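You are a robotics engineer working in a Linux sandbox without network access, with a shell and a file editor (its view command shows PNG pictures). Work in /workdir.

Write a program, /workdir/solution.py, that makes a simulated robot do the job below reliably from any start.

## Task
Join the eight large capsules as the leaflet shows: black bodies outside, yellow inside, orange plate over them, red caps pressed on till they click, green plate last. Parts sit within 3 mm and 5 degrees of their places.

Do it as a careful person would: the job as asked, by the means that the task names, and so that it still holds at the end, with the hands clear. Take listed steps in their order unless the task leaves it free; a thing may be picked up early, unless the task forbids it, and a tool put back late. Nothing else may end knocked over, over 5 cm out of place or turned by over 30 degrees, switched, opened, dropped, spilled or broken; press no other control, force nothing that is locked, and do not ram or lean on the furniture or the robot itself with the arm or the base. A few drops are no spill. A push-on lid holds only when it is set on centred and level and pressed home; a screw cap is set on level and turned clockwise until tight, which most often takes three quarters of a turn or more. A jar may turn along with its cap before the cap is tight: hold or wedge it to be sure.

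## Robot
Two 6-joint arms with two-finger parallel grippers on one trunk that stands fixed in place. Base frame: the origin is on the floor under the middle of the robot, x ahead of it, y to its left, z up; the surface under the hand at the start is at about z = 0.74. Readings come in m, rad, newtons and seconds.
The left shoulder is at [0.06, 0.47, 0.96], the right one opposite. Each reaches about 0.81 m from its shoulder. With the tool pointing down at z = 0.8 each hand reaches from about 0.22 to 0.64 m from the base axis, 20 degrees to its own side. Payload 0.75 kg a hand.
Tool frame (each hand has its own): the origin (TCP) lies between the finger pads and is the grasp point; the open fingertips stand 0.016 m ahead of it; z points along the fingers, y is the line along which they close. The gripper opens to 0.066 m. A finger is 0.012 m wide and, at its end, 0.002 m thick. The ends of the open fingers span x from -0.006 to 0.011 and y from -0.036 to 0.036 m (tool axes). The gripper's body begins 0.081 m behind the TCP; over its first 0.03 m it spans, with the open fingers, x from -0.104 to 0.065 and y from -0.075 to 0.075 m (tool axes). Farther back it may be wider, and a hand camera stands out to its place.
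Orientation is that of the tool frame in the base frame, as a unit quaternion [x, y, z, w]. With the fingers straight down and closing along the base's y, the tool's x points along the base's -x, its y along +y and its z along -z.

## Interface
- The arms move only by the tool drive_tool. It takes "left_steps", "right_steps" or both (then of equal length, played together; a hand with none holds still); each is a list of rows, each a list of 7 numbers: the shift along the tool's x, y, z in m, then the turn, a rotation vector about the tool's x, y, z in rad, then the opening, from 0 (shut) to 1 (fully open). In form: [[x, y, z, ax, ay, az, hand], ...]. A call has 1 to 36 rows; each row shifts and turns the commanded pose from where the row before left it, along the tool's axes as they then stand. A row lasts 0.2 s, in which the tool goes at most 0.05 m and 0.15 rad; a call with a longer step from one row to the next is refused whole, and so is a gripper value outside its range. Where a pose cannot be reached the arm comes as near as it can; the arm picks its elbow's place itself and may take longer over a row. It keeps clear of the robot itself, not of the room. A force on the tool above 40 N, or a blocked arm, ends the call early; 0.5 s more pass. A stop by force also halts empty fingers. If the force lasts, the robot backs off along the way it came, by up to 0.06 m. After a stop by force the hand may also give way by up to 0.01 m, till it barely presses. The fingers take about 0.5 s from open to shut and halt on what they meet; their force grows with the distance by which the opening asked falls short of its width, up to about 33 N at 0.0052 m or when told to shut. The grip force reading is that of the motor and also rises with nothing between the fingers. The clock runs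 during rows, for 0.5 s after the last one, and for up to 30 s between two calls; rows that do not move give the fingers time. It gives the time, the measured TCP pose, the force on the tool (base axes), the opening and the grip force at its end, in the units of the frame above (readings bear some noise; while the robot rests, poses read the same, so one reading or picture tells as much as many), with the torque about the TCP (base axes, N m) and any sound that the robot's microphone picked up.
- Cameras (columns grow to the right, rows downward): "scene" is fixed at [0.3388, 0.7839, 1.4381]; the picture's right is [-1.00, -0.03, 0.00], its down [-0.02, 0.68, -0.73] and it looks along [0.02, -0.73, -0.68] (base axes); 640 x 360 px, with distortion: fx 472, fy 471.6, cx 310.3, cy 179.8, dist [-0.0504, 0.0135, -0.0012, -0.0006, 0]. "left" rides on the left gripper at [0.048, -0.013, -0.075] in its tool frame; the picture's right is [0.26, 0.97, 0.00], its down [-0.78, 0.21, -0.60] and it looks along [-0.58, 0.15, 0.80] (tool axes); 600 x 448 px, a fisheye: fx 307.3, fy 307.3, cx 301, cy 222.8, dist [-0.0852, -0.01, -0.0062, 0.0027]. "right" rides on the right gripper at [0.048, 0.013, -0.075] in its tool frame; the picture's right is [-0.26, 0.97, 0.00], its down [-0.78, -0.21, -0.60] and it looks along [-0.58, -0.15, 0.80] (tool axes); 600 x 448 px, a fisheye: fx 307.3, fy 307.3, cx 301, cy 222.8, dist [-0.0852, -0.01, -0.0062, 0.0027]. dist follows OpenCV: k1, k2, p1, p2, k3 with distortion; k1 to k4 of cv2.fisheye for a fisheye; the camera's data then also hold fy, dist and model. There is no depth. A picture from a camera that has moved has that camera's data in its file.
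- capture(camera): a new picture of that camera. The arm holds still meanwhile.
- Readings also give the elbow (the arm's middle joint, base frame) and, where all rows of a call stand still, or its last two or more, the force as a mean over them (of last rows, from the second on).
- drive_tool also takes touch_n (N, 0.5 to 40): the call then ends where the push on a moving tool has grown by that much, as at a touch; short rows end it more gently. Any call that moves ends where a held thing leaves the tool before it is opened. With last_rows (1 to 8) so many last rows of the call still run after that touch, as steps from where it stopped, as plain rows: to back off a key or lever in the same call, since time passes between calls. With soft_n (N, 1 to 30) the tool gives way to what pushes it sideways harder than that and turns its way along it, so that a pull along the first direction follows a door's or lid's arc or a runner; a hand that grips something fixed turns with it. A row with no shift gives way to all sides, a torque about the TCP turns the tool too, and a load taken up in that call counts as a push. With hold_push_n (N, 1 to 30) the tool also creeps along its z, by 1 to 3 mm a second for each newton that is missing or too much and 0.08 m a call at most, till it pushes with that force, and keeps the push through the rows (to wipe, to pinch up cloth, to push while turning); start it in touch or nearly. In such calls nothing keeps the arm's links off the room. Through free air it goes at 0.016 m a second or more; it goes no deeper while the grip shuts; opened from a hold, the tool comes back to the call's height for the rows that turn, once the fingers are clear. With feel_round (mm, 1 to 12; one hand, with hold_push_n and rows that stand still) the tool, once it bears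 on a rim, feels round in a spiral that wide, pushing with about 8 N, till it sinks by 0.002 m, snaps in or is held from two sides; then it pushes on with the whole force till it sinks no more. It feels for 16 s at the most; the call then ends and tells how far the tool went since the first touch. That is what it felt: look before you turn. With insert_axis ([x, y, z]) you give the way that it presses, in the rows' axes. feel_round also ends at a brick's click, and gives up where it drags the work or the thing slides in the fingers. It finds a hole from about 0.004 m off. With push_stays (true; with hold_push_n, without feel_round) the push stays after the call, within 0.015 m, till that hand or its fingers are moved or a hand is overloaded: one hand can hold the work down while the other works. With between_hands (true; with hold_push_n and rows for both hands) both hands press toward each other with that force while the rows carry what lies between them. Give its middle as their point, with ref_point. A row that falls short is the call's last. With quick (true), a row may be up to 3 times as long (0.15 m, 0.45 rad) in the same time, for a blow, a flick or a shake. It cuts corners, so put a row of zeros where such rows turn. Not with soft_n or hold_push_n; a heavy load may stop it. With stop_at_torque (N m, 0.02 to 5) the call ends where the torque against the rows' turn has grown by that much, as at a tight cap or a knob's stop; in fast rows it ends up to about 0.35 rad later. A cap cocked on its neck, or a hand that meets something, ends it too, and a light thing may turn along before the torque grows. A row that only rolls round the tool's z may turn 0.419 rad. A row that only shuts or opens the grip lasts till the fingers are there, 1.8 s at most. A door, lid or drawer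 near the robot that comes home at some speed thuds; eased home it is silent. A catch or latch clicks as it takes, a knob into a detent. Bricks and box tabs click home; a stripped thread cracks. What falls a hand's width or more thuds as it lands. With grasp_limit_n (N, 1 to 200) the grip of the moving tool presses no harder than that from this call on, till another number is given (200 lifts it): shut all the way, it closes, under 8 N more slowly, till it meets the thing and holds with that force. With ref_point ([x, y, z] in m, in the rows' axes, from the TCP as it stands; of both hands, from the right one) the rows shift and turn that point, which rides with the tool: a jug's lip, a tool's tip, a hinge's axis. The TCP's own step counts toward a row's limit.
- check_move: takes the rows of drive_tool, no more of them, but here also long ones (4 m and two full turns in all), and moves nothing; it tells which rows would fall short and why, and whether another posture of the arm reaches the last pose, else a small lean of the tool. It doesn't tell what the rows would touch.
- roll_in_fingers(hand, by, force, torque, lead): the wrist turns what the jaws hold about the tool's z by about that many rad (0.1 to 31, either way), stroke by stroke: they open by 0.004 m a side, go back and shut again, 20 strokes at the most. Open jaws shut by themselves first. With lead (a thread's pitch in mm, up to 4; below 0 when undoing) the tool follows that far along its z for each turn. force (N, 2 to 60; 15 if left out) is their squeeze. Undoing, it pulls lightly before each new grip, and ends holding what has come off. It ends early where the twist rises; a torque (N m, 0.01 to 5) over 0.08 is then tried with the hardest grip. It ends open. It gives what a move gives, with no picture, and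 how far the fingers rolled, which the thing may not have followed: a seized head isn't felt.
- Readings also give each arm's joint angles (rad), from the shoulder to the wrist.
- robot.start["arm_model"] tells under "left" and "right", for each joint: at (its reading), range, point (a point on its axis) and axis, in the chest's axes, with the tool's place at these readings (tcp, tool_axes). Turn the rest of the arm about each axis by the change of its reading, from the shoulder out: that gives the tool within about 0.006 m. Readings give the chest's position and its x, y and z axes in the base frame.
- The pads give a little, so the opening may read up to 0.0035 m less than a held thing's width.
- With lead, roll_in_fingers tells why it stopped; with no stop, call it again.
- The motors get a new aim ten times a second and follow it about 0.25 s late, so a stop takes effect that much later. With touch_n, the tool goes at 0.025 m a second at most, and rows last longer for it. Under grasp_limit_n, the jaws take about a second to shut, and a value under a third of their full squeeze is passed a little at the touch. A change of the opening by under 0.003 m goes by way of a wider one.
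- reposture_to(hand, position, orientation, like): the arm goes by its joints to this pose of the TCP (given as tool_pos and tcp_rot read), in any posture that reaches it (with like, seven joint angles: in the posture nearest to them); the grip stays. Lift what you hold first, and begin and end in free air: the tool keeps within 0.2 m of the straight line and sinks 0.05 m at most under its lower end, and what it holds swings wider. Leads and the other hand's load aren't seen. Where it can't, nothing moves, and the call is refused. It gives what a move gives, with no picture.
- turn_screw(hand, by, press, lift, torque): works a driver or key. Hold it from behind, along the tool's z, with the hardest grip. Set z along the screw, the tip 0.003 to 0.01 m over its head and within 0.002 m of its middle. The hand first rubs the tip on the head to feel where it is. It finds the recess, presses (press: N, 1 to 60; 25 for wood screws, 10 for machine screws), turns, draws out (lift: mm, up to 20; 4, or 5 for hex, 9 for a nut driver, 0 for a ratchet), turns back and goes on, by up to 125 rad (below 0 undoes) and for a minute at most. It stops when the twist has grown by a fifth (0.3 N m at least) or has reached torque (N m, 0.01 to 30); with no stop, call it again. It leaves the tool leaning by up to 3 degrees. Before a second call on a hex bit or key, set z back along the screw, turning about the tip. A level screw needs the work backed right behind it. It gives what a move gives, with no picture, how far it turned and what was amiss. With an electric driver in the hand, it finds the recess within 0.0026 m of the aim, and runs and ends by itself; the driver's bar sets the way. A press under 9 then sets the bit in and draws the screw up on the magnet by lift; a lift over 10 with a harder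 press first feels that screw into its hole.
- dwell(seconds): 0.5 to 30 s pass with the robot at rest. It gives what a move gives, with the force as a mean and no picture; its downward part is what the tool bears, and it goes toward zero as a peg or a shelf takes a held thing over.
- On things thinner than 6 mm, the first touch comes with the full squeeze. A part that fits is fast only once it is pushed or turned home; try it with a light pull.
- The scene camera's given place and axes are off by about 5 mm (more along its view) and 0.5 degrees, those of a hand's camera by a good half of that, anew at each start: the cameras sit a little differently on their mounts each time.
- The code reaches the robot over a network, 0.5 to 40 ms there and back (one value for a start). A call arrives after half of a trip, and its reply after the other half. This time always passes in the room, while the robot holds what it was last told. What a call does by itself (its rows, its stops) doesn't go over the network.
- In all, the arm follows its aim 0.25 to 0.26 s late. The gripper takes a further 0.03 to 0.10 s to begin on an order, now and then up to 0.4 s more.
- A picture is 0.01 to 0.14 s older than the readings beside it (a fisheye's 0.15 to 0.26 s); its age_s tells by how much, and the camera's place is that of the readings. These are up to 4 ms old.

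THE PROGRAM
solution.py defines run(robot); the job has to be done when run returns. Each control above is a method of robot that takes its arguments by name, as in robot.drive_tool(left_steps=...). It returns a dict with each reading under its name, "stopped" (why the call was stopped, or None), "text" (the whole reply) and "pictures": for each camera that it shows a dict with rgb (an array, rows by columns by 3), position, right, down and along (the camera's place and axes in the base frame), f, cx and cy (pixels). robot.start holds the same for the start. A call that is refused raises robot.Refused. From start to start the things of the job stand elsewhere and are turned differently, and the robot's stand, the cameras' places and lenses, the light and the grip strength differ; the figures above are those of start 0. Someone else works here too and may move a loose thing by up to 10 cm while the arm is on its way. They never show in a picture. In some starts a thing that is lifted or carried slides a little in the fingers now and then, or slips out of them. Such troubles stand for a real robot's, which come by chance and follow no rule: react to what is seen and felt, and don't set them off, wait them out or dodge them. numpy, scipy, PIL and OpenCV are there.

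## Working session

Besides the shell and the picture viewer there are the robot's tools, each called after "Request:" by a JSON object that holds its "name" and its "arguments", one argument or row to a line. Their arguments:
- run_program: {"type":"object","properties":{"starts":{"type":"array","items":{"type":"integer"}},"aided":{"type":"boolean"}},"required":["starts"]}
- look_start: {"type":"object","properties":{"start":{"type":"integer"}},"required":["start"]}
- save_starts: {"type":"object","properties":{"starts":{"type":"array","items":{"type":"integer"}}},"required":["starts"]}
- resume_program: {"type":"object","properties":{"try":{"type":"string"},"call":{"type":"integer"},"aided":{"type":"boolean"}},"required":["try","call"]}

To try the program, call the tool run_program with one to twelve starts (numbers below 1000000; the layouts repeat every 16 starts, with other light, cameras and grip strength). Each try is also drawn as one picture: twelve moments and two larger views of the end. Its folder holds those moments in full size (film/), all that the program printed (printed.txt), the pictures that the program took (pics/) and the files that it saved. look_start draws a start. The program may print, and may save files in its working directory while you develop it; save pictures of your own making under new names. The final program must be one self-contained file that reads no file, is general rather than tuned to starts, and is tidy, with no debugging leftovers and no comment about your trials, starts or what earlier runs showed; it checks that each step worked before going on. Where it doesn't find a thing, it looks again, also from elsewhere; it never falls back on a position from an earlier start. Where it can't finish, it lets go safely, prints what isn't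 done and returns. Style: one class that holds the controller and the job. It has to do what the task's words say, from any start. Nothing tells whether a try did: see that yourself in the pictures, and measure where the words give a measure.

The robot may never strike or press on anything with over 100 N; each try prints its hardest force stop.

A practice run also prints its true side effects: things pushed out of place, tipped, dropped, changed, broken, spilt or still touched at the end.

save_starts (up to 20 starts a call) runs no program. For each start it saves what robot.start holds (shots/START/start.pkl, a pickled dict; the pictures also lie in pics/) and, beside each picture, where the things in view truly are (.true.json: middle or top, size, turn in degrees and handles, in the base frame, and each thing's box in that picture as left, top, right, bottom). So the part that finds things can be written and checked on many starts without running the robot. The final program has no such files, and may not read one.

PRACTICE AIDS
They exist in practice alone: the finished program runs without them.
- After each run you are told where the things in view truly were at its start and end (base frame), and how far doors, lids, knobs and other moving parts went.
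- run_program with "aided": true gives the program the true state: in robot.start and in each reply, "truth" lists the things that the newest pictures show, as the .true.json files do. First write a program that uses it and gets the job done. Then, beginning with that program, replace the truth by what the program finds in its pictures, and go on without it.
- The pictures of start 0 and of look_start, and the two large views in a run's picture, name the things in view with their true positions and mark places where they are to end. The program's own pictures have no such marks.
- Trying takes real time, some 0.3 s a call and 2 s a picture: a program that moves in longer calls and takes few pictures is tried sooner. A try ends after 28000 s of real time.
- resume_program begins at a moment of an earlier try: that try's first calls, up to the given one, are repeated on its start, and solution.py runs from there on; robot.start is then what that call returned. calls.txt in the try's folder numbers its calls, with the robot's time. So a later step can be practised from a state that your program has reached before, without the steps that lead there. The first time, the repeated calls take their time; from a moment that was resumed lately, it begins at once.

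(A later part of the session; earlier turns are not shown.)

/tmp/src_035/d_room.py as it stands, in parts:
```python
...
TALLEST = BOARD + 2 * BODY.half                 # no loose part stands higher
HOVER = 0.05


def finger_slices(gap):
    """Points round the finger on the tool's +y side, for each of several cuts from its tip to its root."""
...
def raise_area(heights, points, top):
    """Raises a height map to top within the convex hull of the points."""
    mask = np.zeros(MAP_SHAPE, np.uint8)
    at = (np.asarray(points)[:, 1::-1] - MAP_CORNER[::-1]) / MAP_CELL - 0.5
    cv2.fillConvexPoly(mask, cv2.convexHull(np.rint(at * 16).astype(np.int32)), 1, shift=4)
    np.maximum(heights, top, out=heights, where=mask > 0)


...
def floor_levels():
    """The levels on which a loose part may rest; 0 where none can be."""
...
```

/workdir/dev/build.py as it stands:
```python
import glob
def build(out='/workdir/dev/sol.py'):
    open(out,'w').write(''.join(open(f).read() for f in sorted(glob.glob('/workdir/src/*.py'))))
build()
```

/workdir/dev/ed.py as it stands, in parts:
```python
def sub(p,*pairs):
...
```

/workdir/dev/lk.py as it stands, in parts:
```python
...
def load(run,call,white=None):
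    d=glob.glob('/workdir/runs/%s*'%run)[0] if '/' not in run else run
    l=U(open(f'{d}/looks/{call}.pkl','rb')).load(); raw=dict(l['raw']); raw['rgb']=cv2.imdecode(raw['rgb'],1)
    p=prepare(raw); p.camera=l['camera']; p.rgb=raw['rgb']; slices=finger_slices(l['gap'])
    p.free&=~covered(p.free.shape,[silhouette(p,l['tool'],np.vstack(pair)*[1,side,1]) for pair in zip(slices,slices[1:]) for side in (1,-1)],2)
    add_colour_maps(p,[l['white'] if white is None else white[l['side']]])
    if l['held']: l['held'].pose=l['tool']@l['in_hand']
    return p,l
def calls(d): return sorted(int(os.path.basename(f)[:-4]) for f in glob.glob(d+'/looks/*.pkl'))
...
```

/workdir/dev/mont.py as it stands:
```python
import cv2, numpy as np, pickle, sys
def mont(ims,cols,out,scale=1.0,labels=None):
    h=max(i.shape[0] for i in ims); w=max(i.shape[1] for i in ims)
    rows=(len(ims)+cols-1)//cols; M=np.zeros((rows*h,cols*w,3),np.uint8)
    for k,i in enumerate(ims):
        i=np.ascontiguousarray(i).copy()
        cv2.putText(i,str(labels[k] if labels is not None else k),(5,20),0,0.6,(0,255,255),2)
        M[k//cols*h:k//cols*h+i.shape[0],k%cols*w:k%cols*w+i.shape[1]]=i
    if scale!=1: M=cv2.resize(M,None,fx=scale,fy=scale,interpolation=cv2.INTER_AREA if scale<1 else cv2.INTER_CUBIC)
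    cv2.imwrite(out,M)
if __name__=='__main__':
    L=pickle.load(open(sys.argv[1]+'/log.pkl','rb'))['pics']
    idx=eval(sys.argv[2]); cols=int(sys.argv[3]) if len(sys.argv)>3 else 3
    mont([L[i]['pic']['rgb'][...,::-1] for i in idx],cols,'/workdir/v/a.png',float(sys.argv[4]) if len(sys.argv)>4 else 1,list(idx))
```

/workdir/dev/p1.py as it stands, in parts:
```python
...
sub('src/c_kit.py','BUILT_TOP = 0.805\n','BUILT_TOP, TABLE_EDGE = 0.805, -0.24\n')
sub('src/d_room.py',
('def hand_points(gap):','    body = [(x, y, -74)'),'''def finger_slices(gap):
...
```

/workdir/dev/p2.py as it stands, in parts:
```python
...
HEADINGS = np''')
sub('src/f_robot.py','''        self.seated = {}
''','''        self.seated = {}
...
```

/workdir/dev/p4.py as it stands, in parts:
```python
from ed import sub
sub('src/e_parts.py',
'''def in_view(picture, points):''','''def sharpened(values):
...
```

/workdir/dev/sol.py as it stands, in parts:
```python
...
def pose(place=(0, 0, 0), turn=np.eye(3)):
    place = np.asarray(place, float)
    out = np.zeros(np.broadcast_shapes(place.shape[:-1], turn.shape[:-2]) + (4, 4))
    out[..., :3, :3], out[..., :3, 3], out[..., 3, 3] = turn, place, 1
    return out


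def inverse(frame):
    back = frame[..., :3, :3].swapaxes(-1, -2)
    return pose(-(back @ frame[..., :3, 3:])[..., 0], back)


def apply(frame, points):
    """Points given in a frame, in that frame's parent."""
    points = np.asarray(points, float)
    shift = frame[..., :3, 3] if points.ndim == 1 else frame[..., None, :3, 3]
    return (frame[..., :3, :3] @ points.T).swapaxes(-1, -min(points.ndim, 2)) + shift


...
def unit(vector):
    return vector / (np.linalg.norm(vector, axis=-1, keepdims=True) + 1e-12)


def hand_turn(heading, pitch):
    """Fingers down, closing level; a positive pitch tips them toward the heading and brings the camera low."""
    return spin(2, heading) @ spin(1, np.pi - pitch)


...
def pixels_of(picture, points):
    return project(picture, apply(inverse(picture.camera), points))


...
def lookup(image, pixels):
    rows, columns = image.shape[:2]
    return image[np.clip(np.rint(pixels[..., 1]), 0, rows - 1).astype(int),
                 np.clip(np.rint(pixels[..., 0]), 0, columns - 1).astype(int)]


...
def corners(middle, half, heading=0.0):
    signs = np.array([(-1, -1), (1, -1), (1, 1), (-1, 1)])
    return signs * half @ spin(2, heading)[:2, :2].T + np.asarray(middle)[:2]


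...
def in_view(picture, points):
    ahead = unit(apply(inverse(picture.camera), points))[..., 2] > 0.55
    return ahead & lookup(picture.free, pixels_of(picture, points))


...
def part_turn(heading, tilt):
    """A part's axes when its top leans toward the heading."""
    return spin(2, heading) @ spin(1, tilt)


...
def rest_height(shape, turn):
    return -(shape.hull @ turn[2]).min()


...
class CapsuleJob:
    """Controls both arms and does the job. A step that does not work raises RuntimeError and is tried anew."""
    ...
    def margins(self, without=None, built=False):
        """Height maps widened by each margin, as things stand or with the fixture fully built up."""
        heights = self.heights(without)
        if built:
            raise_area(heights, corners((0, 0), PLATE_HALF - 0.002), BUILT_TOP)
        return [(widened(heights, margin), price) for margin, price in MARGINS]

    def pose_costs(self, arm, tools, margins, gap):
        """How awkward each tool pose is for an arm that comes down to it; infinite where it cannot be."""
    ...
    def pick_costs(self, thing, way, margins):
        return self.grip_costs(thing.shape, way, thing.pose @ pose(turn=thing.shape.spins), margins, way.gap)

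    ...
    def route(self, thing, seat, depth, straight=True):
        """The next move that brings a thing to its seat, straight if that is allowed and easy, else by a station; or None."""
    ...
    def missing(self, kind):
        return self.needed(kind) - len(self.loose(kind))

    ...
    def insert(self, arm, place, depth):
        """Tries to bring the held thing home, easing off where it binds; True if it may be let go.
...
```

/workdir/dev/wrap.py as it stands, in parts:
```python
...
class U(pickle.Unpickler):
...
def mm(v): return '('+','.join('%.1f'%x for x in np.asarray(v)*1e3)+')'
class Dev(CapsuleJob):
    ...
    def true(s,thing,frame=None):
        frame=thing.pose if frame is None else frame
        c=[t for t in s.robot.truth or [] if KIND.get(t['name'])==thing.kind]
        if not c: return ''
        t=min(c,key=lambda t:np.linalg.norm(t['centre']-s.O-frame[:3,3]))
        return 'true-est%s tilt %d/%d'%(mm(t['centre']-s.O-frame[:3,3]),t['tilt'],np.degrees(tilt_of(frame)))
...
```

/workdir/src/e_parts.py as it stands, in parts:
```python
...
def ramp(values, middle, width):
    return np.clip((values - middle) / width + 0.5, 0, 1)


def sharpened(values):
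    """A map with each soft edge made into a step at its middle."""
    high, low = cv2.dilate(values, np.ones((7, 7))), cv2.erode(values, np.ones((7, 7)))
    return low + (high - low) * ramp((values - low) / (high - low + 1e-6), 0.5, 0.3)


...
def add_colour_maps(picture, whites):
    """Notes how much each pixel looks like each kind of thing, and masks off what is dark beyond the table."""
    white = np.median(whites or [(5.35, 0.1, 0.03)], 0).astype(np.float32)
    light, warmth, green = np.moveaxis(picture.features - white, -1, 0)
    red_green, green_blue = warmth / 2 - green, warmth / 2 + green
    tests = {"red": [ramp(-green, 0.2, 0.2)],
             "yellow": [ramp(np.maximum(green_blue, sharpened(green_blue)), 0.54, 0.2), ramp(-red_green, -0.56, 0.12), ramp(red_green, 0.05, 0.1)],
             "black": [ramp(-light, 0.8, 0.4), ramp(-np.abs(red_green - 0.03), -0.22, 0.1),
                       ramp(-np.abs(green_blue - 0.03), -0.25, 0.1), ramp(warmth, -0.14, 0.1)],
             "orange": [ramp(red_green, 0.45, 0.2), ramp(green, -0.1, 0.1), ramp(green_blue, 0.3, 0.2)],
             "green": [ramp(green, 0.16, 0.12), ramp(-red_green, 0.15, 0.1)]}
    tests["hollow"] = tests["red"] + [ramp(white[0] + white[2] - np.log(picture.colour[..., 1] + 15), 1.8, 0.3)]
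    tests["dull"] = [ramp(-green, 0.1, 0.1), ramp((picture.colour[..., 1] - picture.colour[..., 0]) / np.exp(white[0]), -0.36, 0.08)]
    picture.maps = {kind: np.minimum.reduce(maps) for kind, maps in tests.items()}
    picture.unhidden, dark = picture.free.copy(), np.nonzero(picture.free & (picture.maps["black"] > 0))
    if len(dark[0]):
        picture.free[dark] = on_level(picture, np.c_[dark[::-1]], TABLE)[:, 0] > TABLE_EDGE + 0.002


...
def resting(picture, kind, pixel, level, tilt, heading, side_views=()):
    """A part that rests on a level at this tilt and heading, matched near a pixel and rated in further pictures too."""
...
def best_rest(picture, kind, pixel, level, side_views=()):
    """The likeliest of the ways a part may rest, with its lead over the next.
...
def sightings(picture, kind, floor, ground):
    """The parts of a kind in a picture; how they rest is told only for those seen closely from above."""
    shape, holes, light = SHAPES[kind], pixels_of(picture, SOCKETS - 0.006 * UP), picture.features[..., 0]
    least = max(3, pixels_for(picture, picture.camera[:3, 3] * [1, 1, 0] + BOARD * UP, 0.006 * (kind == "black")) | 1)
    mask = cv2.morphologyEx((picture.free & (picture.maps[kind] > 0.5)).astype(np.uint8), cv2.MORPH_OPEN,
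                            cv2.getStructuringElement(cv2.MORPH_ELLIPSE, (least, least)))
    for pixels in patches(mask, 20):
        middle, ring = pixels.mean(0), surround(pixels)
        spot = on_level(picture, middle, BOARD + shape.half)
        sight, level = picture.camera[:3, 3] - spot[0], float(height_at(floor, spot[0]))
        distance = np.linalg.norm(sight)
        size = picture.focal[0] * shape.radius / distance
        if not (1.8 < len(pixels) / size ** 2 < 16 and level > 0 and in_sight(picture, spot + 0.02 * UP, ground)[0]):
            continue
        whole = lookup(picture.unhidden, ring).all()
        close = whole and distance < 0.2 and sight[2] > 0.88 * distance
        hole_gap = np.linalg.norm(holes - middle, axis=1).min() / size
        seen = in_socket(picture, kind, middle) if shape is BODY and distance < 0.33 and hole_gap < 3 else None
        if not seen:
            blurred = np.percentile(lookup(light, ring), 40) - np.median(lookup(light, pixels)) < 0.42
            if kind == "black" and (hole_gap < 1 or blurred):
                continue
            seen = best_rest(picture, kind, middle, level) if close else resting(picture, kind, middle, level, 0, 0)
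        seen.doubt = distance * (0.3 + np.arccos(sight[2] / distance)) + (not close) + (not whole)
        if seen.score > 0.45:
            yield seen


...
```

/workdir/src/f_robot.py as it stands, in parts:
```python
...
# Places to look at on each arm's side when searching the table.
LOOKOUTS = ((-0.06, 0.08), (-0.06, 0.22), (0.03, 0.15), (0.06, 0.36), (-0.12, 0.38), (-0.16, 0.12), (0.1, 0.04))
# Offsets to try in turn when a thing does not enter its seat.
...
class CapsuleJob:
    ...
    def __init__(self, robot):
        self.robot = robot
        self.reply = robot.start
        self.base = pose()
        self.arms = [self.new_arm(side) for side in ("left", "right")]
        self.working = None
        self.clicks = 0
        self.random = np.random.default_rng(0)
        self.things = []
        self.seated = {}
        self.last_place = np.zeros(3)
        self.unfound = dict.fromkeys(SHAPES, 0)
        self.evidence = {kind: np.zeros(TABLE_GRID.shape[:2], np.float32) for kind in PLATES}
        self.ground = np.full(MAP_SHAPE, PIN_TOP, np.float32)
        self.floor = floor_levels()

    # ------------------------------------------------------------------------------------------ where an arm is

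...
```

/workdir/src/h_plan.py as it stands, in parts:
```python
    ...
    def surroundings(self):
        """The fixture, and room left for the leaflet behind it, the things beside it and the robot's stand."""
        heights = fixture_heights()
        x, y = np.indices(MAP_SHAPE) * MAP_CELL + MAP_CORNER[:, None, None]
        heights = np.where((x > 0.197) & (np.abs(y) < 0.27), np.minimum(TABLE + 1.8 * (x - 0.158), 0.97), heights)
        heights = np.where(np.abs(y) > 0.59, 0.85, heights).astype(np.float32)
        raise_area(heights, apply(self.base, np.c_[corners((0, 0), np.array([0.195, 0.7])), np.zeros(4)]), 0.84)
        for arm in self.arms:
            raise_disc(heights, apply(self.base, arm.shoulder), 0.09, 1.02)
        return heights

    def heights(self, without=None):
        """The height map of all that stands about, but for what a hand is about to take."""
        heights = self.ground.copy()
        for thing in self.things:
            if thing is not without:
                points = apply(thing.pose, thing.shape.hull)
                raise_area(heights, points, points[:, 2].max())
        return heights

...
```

```bash
cd /workdir; head -1 runs/037_start107/dev.log | cut -c1-400; awk '$1>=375 && $1<=424' runs/037_start107/dev.log | grep -v "settle\|look sc" | cut -c1-150; cd dev; python lk.py 037_start107 427,467,506,519,522,942 3 1.4 "(130,20,470,280)"
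```

```text
  40    91 base err (3.5,10.6,-0.0) things o(-128, 0) y(-165, 137) y(-101, 362) b(82, 128) b(-94, 326) b(-45, 358) r(110, 17) r(-193, -45) r(-181, 16) y(18, 164) b(6, 352) r(-96, -122) y(69, 214) r(39, -154) g(104, -300) r(-156, -221) r(-150, -370) r(-205, -283)
 382   684   lower left 1.3  (1.4,0.4,40.4)-1 (0.2,-0.3,36.5)2 (-0.1,-0.6,32.9)2 (0.2,-0.0,27.1)2 (0.7,-0.1,25.1)2 (0.7,0.4,22.4)2 (0.7,0.2,18.0)3 (-0
 386   688   is_seated True sc 31 sh 0.20 true-est(0.0,0.0,0.0) tilt 0/0
 386   688   seated true-est(0.0,0.0,0.0) tilt 0/0
 386   688 STEP 9 red
 388   691   inspect (39.8,-153.7,762.2) lead 0.31 true-est(0.2,-0.3,-0.2) tilt 0/0
 388   691   route right cost 1.0 final pitch 0
 391   701   confirm sc 0.72 moved (0.0,0.4,0.0) true-est(0.2,-0.6,-0.2) tilt 0/0
 393   703   confirm sc 0.51 moved (-0.7,-0.9,0.0) true-est(0.9,0.3,-0.2) tilt 0/0
 400   712   hold gap 15.4 sc 1 sh 0.03 chg (0.1,-0.4,-6.8) [-0. -0.  0.] true-est(1.3,0.4,1.8) tilt 1/0
 402   714   hold gap 15.4 sc 6 sh 0.14 chg (0.1,-0.1,-0.1) [ 0.   0.1 -0. ] true-est(1.8,-0.3,0.8) tilt 1/0
 404   716   hold gap 15.4 sc 5 sh 0.11 chg (0.0,0.0,0.0) [-0.  0.  0.] true-est(1.3,-0.5,1.2) tilt 1/0
 411   725   lower left 11.0  (1.7,0.5,20.0)-1 (-0.2,-0.4,15.9)1 (-0.2,-1.4,13.9)2 (-0.9,-1.2,11.7)5 (-1.4,-0.1,11.0)6
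 413   726   hold gap 15.4 sc 5 sh 0.11 chg (0.0,0.0,0.0) [-0.  0.  0.] true-est(1.8,-0.3,1.5) tilt 1/0
 415   727   hold gap 15.4 sc 4 sh 0.10 chg (1.1,0.2,-1.4) [-0.1  0.2 -0. ] true-est(0.2,0.2,0.2) tilt 1/0
```

View /workdir/v/a.png

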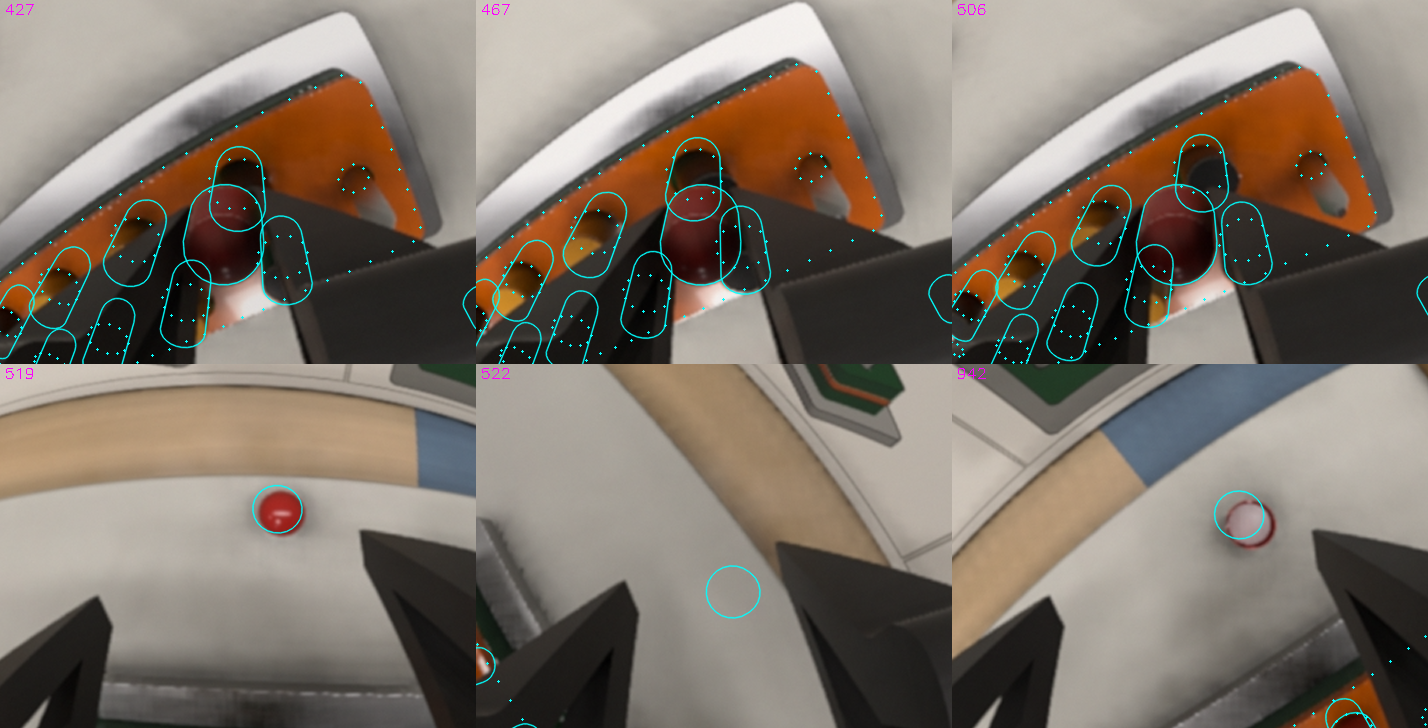

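```bash
cd /workdir; head -1 runs/037_start110/dev.log | cut -c1-400; awk '$1>=755 && $1<=900' runs/037_start110/dev.log | grep -v "settle\|look sc\|hold gap" | cut -c1-150 | head -40;  awk '$1>=735 && $1<=856' runs/037_start101/dev.log | grep -v "settle\|look sc" | cut -c1-130 | head -14
```

```text
  38    83 base err (4.0,-5.3,-0.0) things o(-128, -4) y(-213, -38) y(107, 213) y(-66, 209) b(103, -60) b(-150, 214) b(-187, 242) b(-178, 286) g(-60, -400) r(-103, -149) r(41, -266) r(-145, -274) r(-32, -292) r(-191, -334) r(118, -136) r(-234, -147) y(48, 162)
 758  1308   seated true-est(0.0,1.0,0.5) tilt 0/0
 758  1308 STEP 15 red
 760  1312   inspect (173.2,-248.1,748.3) lead 0.08 true-est(-159.2,194.1,46.7) tilt 0/90
 760  1312   no route
 760  1312 SETBACK do_step there is no way to take the red part
 761  1314 STEP 15 red
 763  1320   inspect (-191.6,-332.9,750.2) lead 0.25 true-est(0.6,-0.1,-0.2) tilt 0/0
 763  1320   route right cost 1.9 final pitch -40
 765  1325   confirm sc 0.90 moved (0.0,0.0,0.0) true-est(-26.4,-82.1,-0.2) tilt 0/0
 765  1325 SETBACK do_step the red part has moved
 766  1327 STEP 15 red
 768  1330   inspect (-218.2,-414.5,750.2) lead 0.28 true-est(0.2,-0.5,-0.2) tilt 0/0
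 768  1330   route right cost 1.7 final pitch -40
 770  1333   confirm sc 0.82 moved (-0.0,0.1,0.0) true-est(0.2,-0.6,-0.2) tilt 0/0
 772  1336   confirm sc 0.70 moved (-0.9,-1.0,0.0) true-est(1.1,0.4,-0.2) tilt 0/0
 788  1358   lower left -0.0 click (0.7,0.6,18.3)1 (-0.3,-2.2,6.8)3 (0.3,-0.1,6.2)-4 (0.7,0.3,6.7)0 (1.0,0.7,7.1)3 (1.0,0.7,-0.0)6
 792  1362   seated true-est(0.0,0.0,0.5) tilt 0/0
 792  1362 STEP 16 red
 794  1366   inspect (173.8,-248.0,748.3) lead 0.08 true-est(-159.8,194.0,46.7) tilt 0/90
 794  1366   no route
 794  1366   FETCH
 811  1401 STEP 16 red
 813  1405   inspect (-58.7,-324.2,750.1) lead 0.22 true-est(44.7,271.2,44.9) tilt 0/152
 813  1405   no route
 813  1405   FETCH
 831  1438 STEP 16 red
 831  1438 SEARCH red
 867  1537   inspect (-58.7,-408.5,747.9) lead 0.00 true-est(-0.3,0.5,-1.9) tilt 0/0
 867  1537   found ['(-45.1,-340.9,750.2)']
 871  1546   SIDE 180 lead 0.04 -> 180 lead 0.12 calls 2
 871  1546   inspect (-47.3,-340.6,750.2) lead 0.12 true-est(33.3,287.6,44.8) tilt 0/180
 871  1546   route right cost 5.9 via (-160.0,-112.0,761.3) pitch 30
 874  1560   confirm sc 1.89 moved (0.3,-0.4,0.0) true-est(33.0,288.0,44.8) tilt 0/180
 876  1563   confirm sc 1.25 moved (0.0,0.0,0.0) true-est(33.0,288.0,44.8) tilt 0/180
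 888  1579   lower left -0.6  (2.8,0.6,4.9)-1 (-0.4,-0.8,2.3)3 (-0.6,-0.7,-0.6)1
 893  1586   inspect (-159.3,-111.6,761.3) lead 0.20 true-est(145.3,58.6,33.7) tilt 0/116
 893  1586   route right cost 4.0 via (-160.0,-112.0,763.2) pitch 61
 895  1596   confirm sc 0.94 moved (0.0,0.0,0.0) true-est(145.3,58.6,33.7) tilt 0/116
 897  1598   confirm sc 0.17 moved (0.0,0.0,0.0) true-est(145.3,58.6,33.7) tilt 0/116
 740  1218   lower left 10.9  (1.2,-0.5,18.9)-0 (1.9,-1.4,16.9)3 (1.4,-1.3,13.1)2 (1.0,-1.7,11.4)5 (1.4,-2.0,10.9)8
 742  1220   hold gap 15.6 sc 21 sh 0.45 chg (0.0,0.0,0.1) [0. 0. 0.] true-est(0.1,0.9,1.5) tilt 0/1
 744  1221   hold gap 15.6 sc 24 sh 0.50 chg (-0.0,-0.1,0.0) [-0.  0. -0.] true-est(-0.4,0.4,1.2) tilt 1/0
 750  1228   lower left 11.0  (1.8,-1.2,19.2)-1 (2.2,-0.5,17.7)2 (1.3,0.2,13.1)3 (1.2,0.8,11.6)4 (1.8,0.2,11.0)7
 752  1230   hold gap 15.6 sc 22 sh 0.46 chg (0.0,0.1,0.0) [0. 0. 0.] true-est(0.3,0.4,1.6) tilt 1/0
 754  1231   hold gap 15.6 sc 21 sh 0.44 chg (-0.0,-0.0,0.0) [-0.  0. -0.] true-est(-0.2,1.1,2.0) tilt 1/0
 764  1244   lower left 11.0  (1.4,-1.2,19.3)-0 (1.1,-0.5,13.7)0 (1.8,-0.9,11.9)3 (2.7,-1.3,11.1)6 (5.1,-2.8,11.0)8
 766  1245   hold gap 15.5 sc 17 sh 0.36 chg (0.0,0.0,0.0) [-0. -0. -0.] true-est(-0.0,0.2,1.8) tilt 2/1
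 768  1247   hold gap 15.5 sc 21 sh 0.45 chg (-0.1,0.0,-0.0) [0. 0. 0.] true-est(0.9,0.8,1.8) tilt 1/0
 775  1256   lower left 10.4  (1.4,-1.4,19.5)-1 (1.9,-2.1,17.3)2 (1.7,-2.7,12.8)3 (1.7,-3.4,10.9)5 (1.6,-0.9,10.4)7
 777  1257   hold gap 15.5 sc 19 sh 0.40 chg (0.1,-0.0,0.1) [-0. -0. -0.] true-est(-0.1,0.4,1.9) tilt 0/0
 779  1258   hold gap 15.5 sc 21 sh 0.45 chg (-0.0,0.0,0.1) [0. 0. 0.] true-est(0.0,0.1,2.2) tilt 1/0
 787  1269   lower left 10.7  (1.5,-1.4,19.4)0 (1.8,-1.8,16.6)2 (1.2,-1.3,12.2)2 (1.9,-1.3,10.4)6 (3.6,-3.3,10.7)8
 789  1270   hold gap 15.5 sc 19 sh 0.40 chg (-0.0,-0.0,-0.0) [-0. -0. -0.] true-est(-0.2,0.1,1.9) tilt 1/1
```

```bash
cd /workdir; for r in 033_start46 035_start78 036_start94; do grep -B1 -A3 "inspect (1[5-9][0-9].[0-9],-2" runs/$r/dev.log | grep "inspect\|route\|FETCH" | cut -c1-120 | head -4; done; cd dev; cat > e51.py <<'EOF'
from lk import *
ims=[]
G=np.dstack(np.meshgrid(np.arange(0.36,0.1,-0.002),np.arange(.36,-.36,-0.002),TABLE,indexing='ij'))
for d in sorted(glob.glob('/workdir/runs/037_start*')):
    cs=calls(d)[:14]; row=[]
    for c in (cs[3],cs[6],cs[10],cs[13]):
        p,l=load(d,c); pts=G.reshape(-1,3)
        im=lookup(p.rgb,pixels_of(p,pts))*(in_view(p,pts)|(lookup(p.unhidden,pixels_of(p,pts))&(unit(apply(inverse(p.camera),pts))[:,2]>.55)))[:,None]
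        im=im.reshape(*G.shape[:2],3).astype(np.uint8).copy()
        cv2.rectangle(im,(45,-1),(315,81),(255,0,255),1); cv2.putText(im,d.split('start')[1]+' '+l['side'][0],(2,12),0,.4,(255,0,0)); row.append(im)
    ims.append(np.hstack(row))
cv2.imwrite('/workdir/v/a.png',np.vstack(ims[:9])[...,::-1])
EOF
python e51.py
```

```text
 672  1176   inspect (172.1,-249.1,749.3) lead 0.12 true-est(-158.1,195.1,45.7) tilt 0/116
 672  1176   no route
 720  1244   inspect (171.6,-249.2,749.3) lead 0.12 true-est(-157.6,195.2,45.7) tilt 0/116
 720  1244   no route
 635  1134   inspect (170.9,-249.4,749.3) lead 0.12 true-est(-202.9,-42.6,12.7) tilt 0/116
 635  1134   no route
 755  1326   inspect (173.2,-248.3,749.3) lead 0.11 true-est(-158.2,195.3,45.7) tilt 0/116
 755  1326   no route
```

View /workdir/v/a.png

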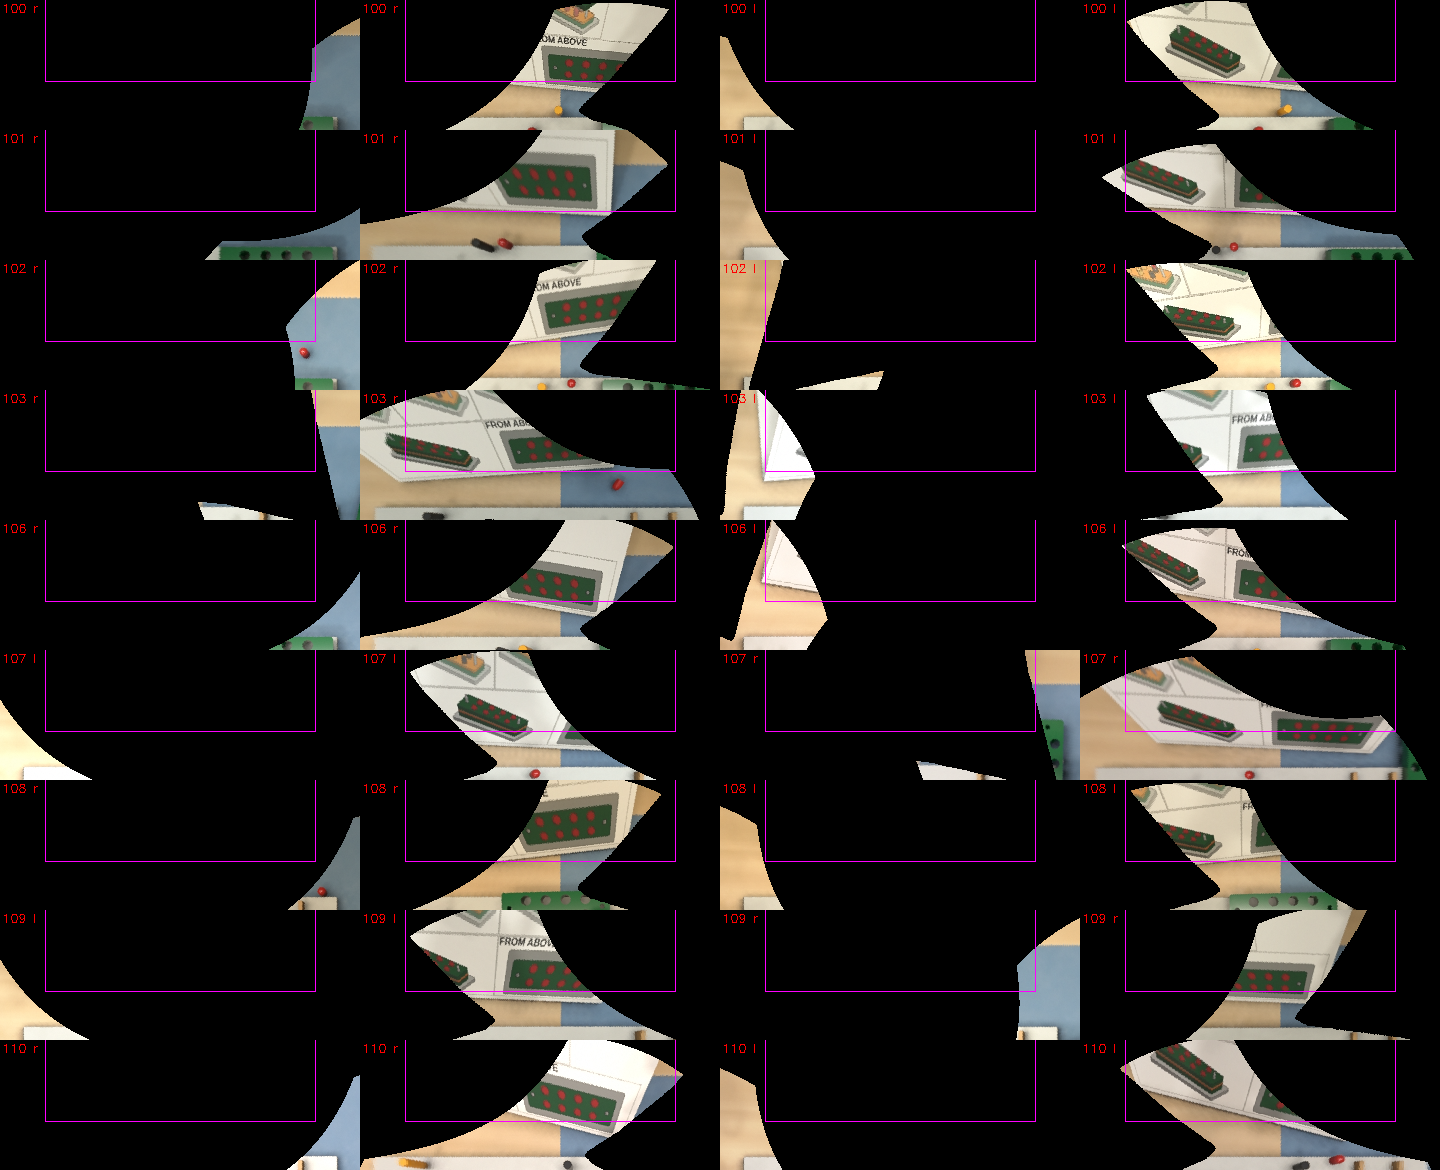

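```bash
cd /workdir/dev; python - <<'EOF'
import json,glob
t=json.load(open(glob.glob('/workdir/shots/1000/pics/*scene.true.json')[0]))
print({x['name'] for x in (t if isinstance(t,list) else t['things'])})
EOF
ls ../runs/037_start110/state_7* ../runs/037_start103/state_6[0-4]*; cat e46.py | head -20
```

```text
{'large charcoal capsule body', 'large capping plate', 'large middle plate', 'large red cap', 'large turmeric capsule body'}
../runs/037_start103/state_602_t950.80.pkl
../runs/037_start103/state_638_t1002.70.pkl
../runs/037_start103/state_641_t1008.10.pkl
../runs/037_start103/state_644_t1011.90.pkl
../runs/037_start110/state_727_t1258.20.pkl
../runs/037_start110/state_758_t1308.20.pkl
../runs/037_start110/state_761_t1313.50.pkl
../runs/037_start110/state_766_t1326.90.pkl
../runs/037_start110/state_792_t1362.50.pkl
from lk import *
from multiprocessing import Pool
def one(d):
    out=[]; st=sorted(glob.glob(d+'/state_*.pkl'),key=lambda f:int(f.split('state_')[-1].split('_')[0])); step=None
    for line in open(d+'/dev.log'):
        w=line.split()
        if len(w)>3 and w[2]=='STEP': step,at=w[4],int(w[0])
        if len(w)>3 and w[2]=='inspect' and step in PLATES:
            c=int(w[0]); job=CapsuleJob.__new__(CapsuleJob); job.__dict__.update(U(open([f for f in st if int(f.split('state_')[-1].split('_')[0])<=c][-1],'rb')).load())
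            p,l=load(d,c); tr=[t for t in l['truth'] if KIND.get(t['name'])==step]
            if not tr: continue
            q=np.array(tr[0]['centre'])-l['O']; job.things=l['things']; th=[t for t in job.things if t.kind==step]
            if not th or np.linalg.norm((th[0].pose[:3,3]-q)[:2])>0.04: continue
            th=th[0]; rough=pose(np.r_[np.round(q[:2]/.004)*.004+.003,.765],spin(2,np.round((tr[0]['yaw']+90)/5)*np.pi/36)); r=[]
            for guesses in ([],[*rough @ PROPPED, *pose(SEATS[step]) @ ON_PINS]):
                th.pose=rough; ok=job.fit_plate(p,th,[0.008, 0.01, 0.012, 0.12, 0.12, 0.08], *guesses); ok and job.fit_plate(p,th,[0.002, 0.002, 0.006, 0.05, 0.05, 0.02])
                r.append((ok,round(np.linalg.norm(th.pose[:3,3]-q)*1e3,1),round(np.degrees(tilt_of(th.pose))-tr[0]['tilt'])))
            out.append((d[-11:],c,step,tr[0]['tilt'],r))
    return out
with Pool(2) as P_: R=sum(P_.map(one,sorted(glob.glob('/workdir/runs/03[356]*'))),[])
```

```bash
cd /workdir/dev; cat > e52.py <<'EOF'
from lk import *
for f,P0 in (('../runs/037_start110/state_761_t1313.50.pkl',(.173,-.248)),('../runs/037_start103/state_641_t1008.10.pkl',(.197,-.237))):
    job=CapsuleJob.__new__(CapsuleJob); job.__dict__.update(U(open(f,'rb')).load())
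    th=min(job.things,key=lambda t:np.linalg.norm(t.pose[:2,3]-P0)); g0=job.ground.copy()
    x, y = np.indices(MAP_SHAPE) * MAP_CELL + MAP_CORNER[:, None, None]
    head=np.arctan2(th.pose[1,2],th.pose[0,2]); print('heading',np.degrees(head))
    for tilt in (np.pi/2,2.04):
      turn=part_turn(head,tilt); th.pose=pose(np.r_[th.pose[:2,3],TABLE+rest_height(CAP,turn)],turn)
      for lim in (-.27,-.215,-.15):
        job.ground=np.where((x>.19)&(y<lim)&(y>-.3),TABLE,g0).astype(np.float32)
        m=job.route(th,STEPS[16][1],.014)
        pk=job.pick_costs(th,CAP.ways[0],job.margins(th))
        turns=hand_turn(HEADINGS[:, None], np.linspace(-1, 1, 25)).reshape(-1, 3, 3); tools = pose(th.pose[:3, 3] + 0.002 * UP - turns @ PAD, turns)
        c=job.pose_costs(job.arms[1],tools,job.margins(th),.043); ask=np.abs(turns[:, :, 1] @ th.pose[:3, 2])
        print(round(tilt,2),lim,m and round(m.cost,1),'picks',np.isfinite(pk).sum(),'fetch',np.isfinite(c).sum(),np.round(ask[np.argmin(c+6*ask)],2))
EOF
python e52.py
```

```text
heading 176.56225322921506
1.57 -0.27 None picks 0 fetch 1 0.55
1.57 -0.215 None picks 0 fetch 1 0.55
1.57 -0.15 None picks 0 fetch 1 0.55
2.04 -0.27 None picks 0 fetch 1 0.49
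2.04 -0.215 None picks 0 fetch 1 0.49
2.04 -0.15 None picks 0 fetch 1 0.49
heading 172.55154866329931
1.57 -0.27 None picks 0 fetch 0 0.13
1.57 -0.215 None picks 0 fetch 35 0.61
1.57 -0.15 3.7 picks 23 fetch 166 0.0
2.04 -0.27 None picks 0 fetch 0 0.12
2.04 -0.215 None picks 0 fetch 36 0.54
2.04 -0.15 16.1 picks 27 fetch 171 0.0
```

```bash
cd /workdir/dev; for r in 031_start30 033_start46 035_start78 036_start94; do echo $r; grep -A60 -m1 "FETCH" ../runs/$r/dev.log | grep "inspect\|route\|FETCH\|SETB\|SEARCH\|seated" | cut -c1-110 | head -9; done; cat > e53.py <<'EOF'
from lk import *
for d in ('033_start46','035_start78','036_start94','037_start110'):
    d='../runs/'+d; n=int([l for l in open(d+'/dev.log') if 'FETCH' in l][0].split()[0])
    f=max((f for f in glob.glob(d+'/state_*') if int(f.split('state_')[1].split('_')[0])<=n),key=lambda f:int(f.split('state_')[1].split('_')[0]))
    job=CapsuleJob.__new__(CapsuleJob); job.__dict__.update(U(open(f,'rb')).load())
    th=min(job.things,key=lambda t:np.linalg.norm(t.pose[:2,3]-(.173,-.248))); arm=job.arms[1]
    H,Pt=np.meshgrid(np.radians(np.arange(0,360,2.5)),np.radians(np.arange(-70,71,1.)),indexing='ij')
    turns=hand_turn(H.ravel(),Pt.ravel()); tools=pose(th.pose[:3,3]+0.002*UP-turns@PAD,turns)
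    c=job.pose_costs(arm,tools,job.margins(th),.043); ok=np.isfinite(c)
    print(d,'errors',np.degrees(arm.errors[:6]).round(1),'heading %.0f'%np.degrees(np.arctan2(th.pose[1,2],th.pose[0,2])),'ok',ok.sum(),[mm(t.pose[:3,3]) for t in job.things if not t.seated and t is not th])
    for h in np.unique(H.ravel()[ok])[::3]: k=ok&(H.ravel()==h); print('   h %.0f'%np.degrees(h),np.degrees(Pt.ravel()[k][[0,-1]]).round(),end='')
    print()
EOF
python e53.py
```

```text
031_start30
 741  1179   FETCH
 761  1219   inspect (-215.0,-16.5,749.3) lead 0.07 true-est(200.0,-2.5,45.7) tilt 0/116
 761  1219   no route
 761  1219   FETCH
 778  1251 SEARCH red
 815  1354   inspect (-58.4,-408.2,746.7) lead 0.00 true-est(-0.6,0.2,-0.7) tilt 0/0
 819  1364   inspect (-217.6,-15.9,749.3) lead 0.12 true-est(202.6,-3.1,45.7) tilt 0/116
 819  1364   route right cost 5.6 via (-160.0,-88.0,761.3) pitch -23
 848  1416   inspect (-155.4,-87.6,761.3) lead 0.06 true-est(140.4,32.6,33.7) tilt 0/116
033_start46
 720  1244   FETCH
 742  1296   inspect (-44.9,-327.5,750.2) lead 0.16 true-est(31.9,274.5,44.8) tilt 0/180
 742  1296   route right cost 6.1 via (-160.0,-112.0,761.3) pitch 30
 766  1338   inspect (-159.3,-112.7,761.3) lead 0.49 true-est(146.3,59.7,33.7) tilt 0/116
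 766  1338   route right cost 4.0 via (-160.0,-112.0,763.2) pitch 61
 786  1376   inspect (-162.7,-113.0,762.2) lead 0.27 true-est(149.7,60.0,32.8) tilt 0/0
 786  1376   route left cost 1.3 final pitch -29
 832  1447   seated true-est(1.0,-35.0,0.5) tilt 0/0
 834  1450   is_seated False sc 0.25 true-est(1.0,-37.0,0.5) tilt 0/0
035_start78
 755  1326   FETCH
 765  1347 SETBACK do_step the red part is not in the right hand
 767  1350 SEARCH red
 788  1407 SETBACK do_step the red part is not where it was seen
 789  1409 SEARCH red
 810  1456 SETBACK do_step the red part is not where it was seen
 811  1458 SEARCH red
 846  1546   inspect (-57.7,-408.1,746.7) lead 0.00 true-est(-1.3,0.1,-0.7) tilt 0/0
 846  1546 SETBACK do_step no loose red part is in sight
036_start94
../runs/033_start46 errors [-0.7  0.1 -0.7  2.  -0.9 -0.2] heading 176 ok 12 ['(-60.0,-396.0,765.0)']
   h 25 [45. 45.]   h 32 [48. 50.]
../runs/035_start78 errors [-0.5  0.1 -0.8  2.1 -0.9 -0.2] heading 173 ok 17 ['(-58.9,-408.5,746.6)']
   h 25 [45. 45.]   h 32 [47. 50.]Traceback (most recent call last):
  File "/workdir/dev/e53.py", line 3, in <module>
    d='../runs/'+d; n=int([l for l in open(d+'/dev.log') if 'FETCH' in l][0].split()[0])
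                          ~~~~~~~~~~~~~~~~~~~~~~~~~~~~~~~~~~~~~~~~~~~~~~~^^^
IndexError: list index out of range
```

```bash
cd /workdir; python - <<'EOF'
import cv2,numpy as np,glob
ims=[cv2.resize(cv2.imread(glob.glob(f'runs/037_start{s}/pics/*scene.png')[0])[20:300,0:340],None,fx=1.4,fy=1.4) for s in (103,110,99,108,101,107)]
cv2.imwrite('v/a.png',np.vstack([np.hstack(ims[:3]),np.hstack(ims[3:])]))
EOF
```

```text
(no output)
```

View /workdir/v/a.png

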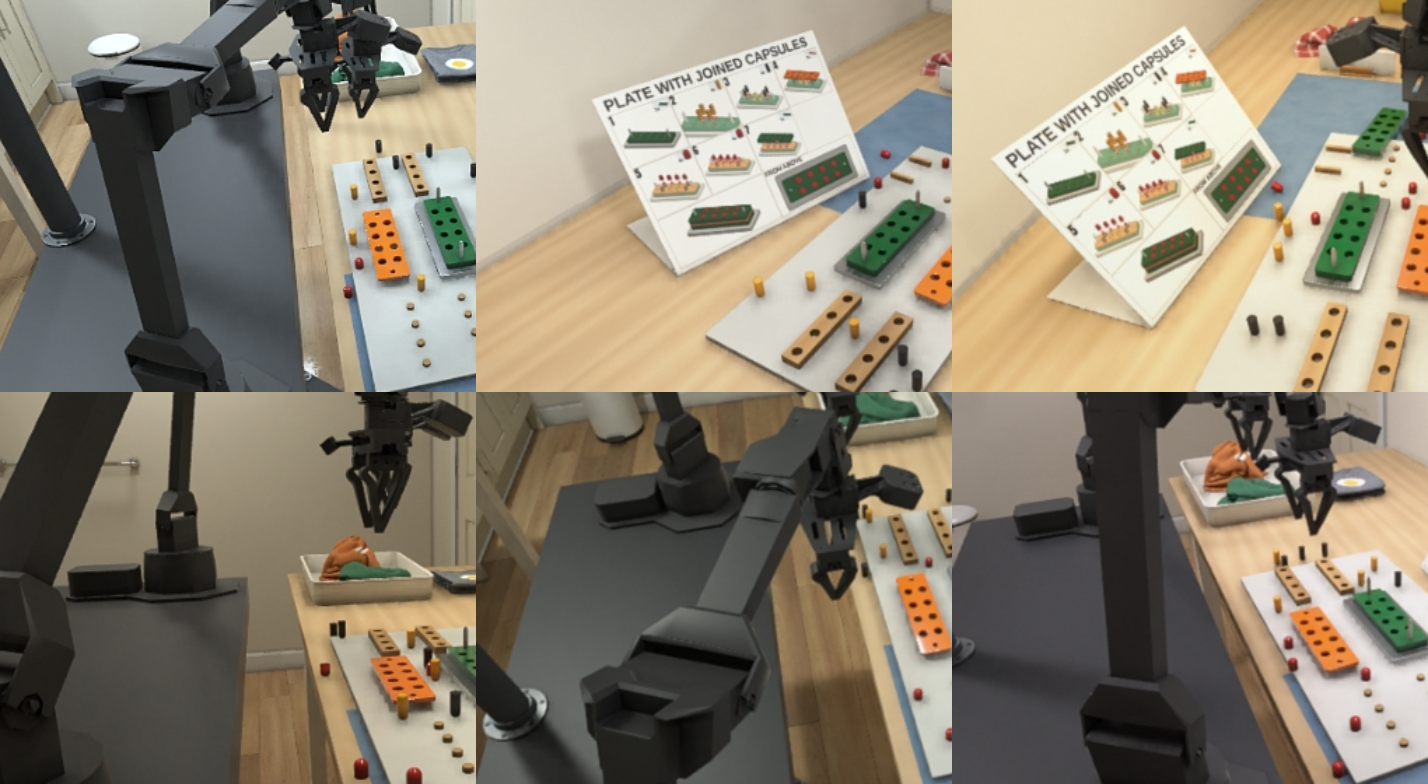

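```bash
cd /workdir; cp -r src dev/src_037; python - <<'EOF'
import sys; sys.path.insert(0,'/workdir/dev')
from ed import sub
sub('src/e_parts.py',
'''            seen = best_rest(picture, kind, middle, level) if close else resting(picture, kind, middle, level, 0, 0)
''','''            on_end = (resting(picture, kind, middle, level, tilt, 0) for tilt, _ in shape.rests if tilt in (0, np.pi))
            seen = best_rest(picture, kind, middle, level) if close else max(on_end, key=lambda option: option.score)
''',
'''    tests = {"red": [ramp(-green, 0.2, 0.2)],
             "yellow": [ramp(np.maximum(green_blue, sharpened(green_blue)), 0.54, 0.2), ramp(-red_green, -0.56, 0.12), ramp(red_green, 0.05, 0.1)],
''','''    overexposed = picture.colour[..., 0] > 250
    tests = {"red": [ramp(-green, 0.2, 0.2)],
             "yellow": [ramp(np.maximum(green_blue, sharpened(green_blue)), 0.54, 0.2), ramp(-red_green, -0.56, 0.12),
                        ramp(red_green, 0.05, 0.1)],
''',
'''[ramp(red_green, 0.45, 0.2), ramp(green, -0.1, 0.1), ramp(green_blue, 0.3, 0.2)],
             "green": [ramp(green, 0.16, 0.12), ramp(-red_green, 0.15, 0.1)]}
''','''[ramp(red_green, 0.45 - 0.12 * overexposed, 0.2), ramp(green, -0.1, 0.1), ramp(green_blue, 0.3, 0.2)],
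             "green": [ramp(green, 0.16, 0.12), ramp(-red_green, 0.15, 0.1)],
             "table": [ramp(np.abs(warmth), 0.27, 0.1), ramp(-np.abs(green), -0.12, 0.04), ramp(light, -0.9, 0.2)]}
''')
sub('src/d_room.py','''HOVER = 0.05
''','''HOVER = 0.05
# Rows of points across the strip of the table behind the board; the leaflet stands somewhere on it.
LEAFLET_STRIP = np.array([[(x, y, TABLE) for x in (0.21, 0.235, 0.26)] for y in np.arange(-0.27, 0.271, 0.005)])
''')
sub('src/f_robot.py','''        self.floor = floor_levels()
''','''        self.floor = floor_levels()
        self.bare = np.zeros(LEAFLET_STRIP.shape[:2], bool)
''',
'''(-0.16, 0.12), (0.1, 0.04))''','''(-0.16, 0.12), (0.1, 0.04), (0.14, 0.22))''')
sub('src/h_plan.py','''        heights = np.where((x > 0.197) & (np.abs(y) < 0.27), np.minimum(TABLE + 1.8 * (x - 0.158), 0.97), heights)
''','''        taken = np.r_[LEAFLET_STRIP[~self.bare.all(1), 0, 1], 0]
        leaflet = (x > 0.197) & (y > taken.min() - 0.02) & (y < taken.max() + 0.02)
        heights = np.where(leaflet, np.minimum(TABLE + 1.8 * (x - 0.158), 0.97), heights)
''',
'''        heights = self.ground.copy()
        for thing in self.things:
''','''        heights = self.ground.copy()
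        for kind, rest in zip(PLATES, PLATE_RESTS):
            if self.missing(kind) and not any(arm.held for arm in self.arms if arm.held and arm.held.kind == kind):
                raise_area(heights, corners(rest, PLATE_HALF), REST_TOP + 2 * PLATES[kind].half)
        for thing in self.things:
''')
EOF
grep -n "self.things = \[\]\|self.missing\|def stations" -A0 src/*.py
```

```text
src/f_robot.py:33:        self.things = []
--
src/h_plan.py:20:            if self.missing(kind) and not any(arm.held for arm in self.arms if arm.held and arm.held.kind == kind):
--
src/h_plan.py:87:    def stations(self, thing):
--
src/i_find.py:125:        self.unfound[kind] = self.missing(kind)
--
src/k_job.py:35:        if self.missing(kind) > self.unfound[kind] or min((thing.tries for thing in self.loose(kind)), default=3) == 3:
```

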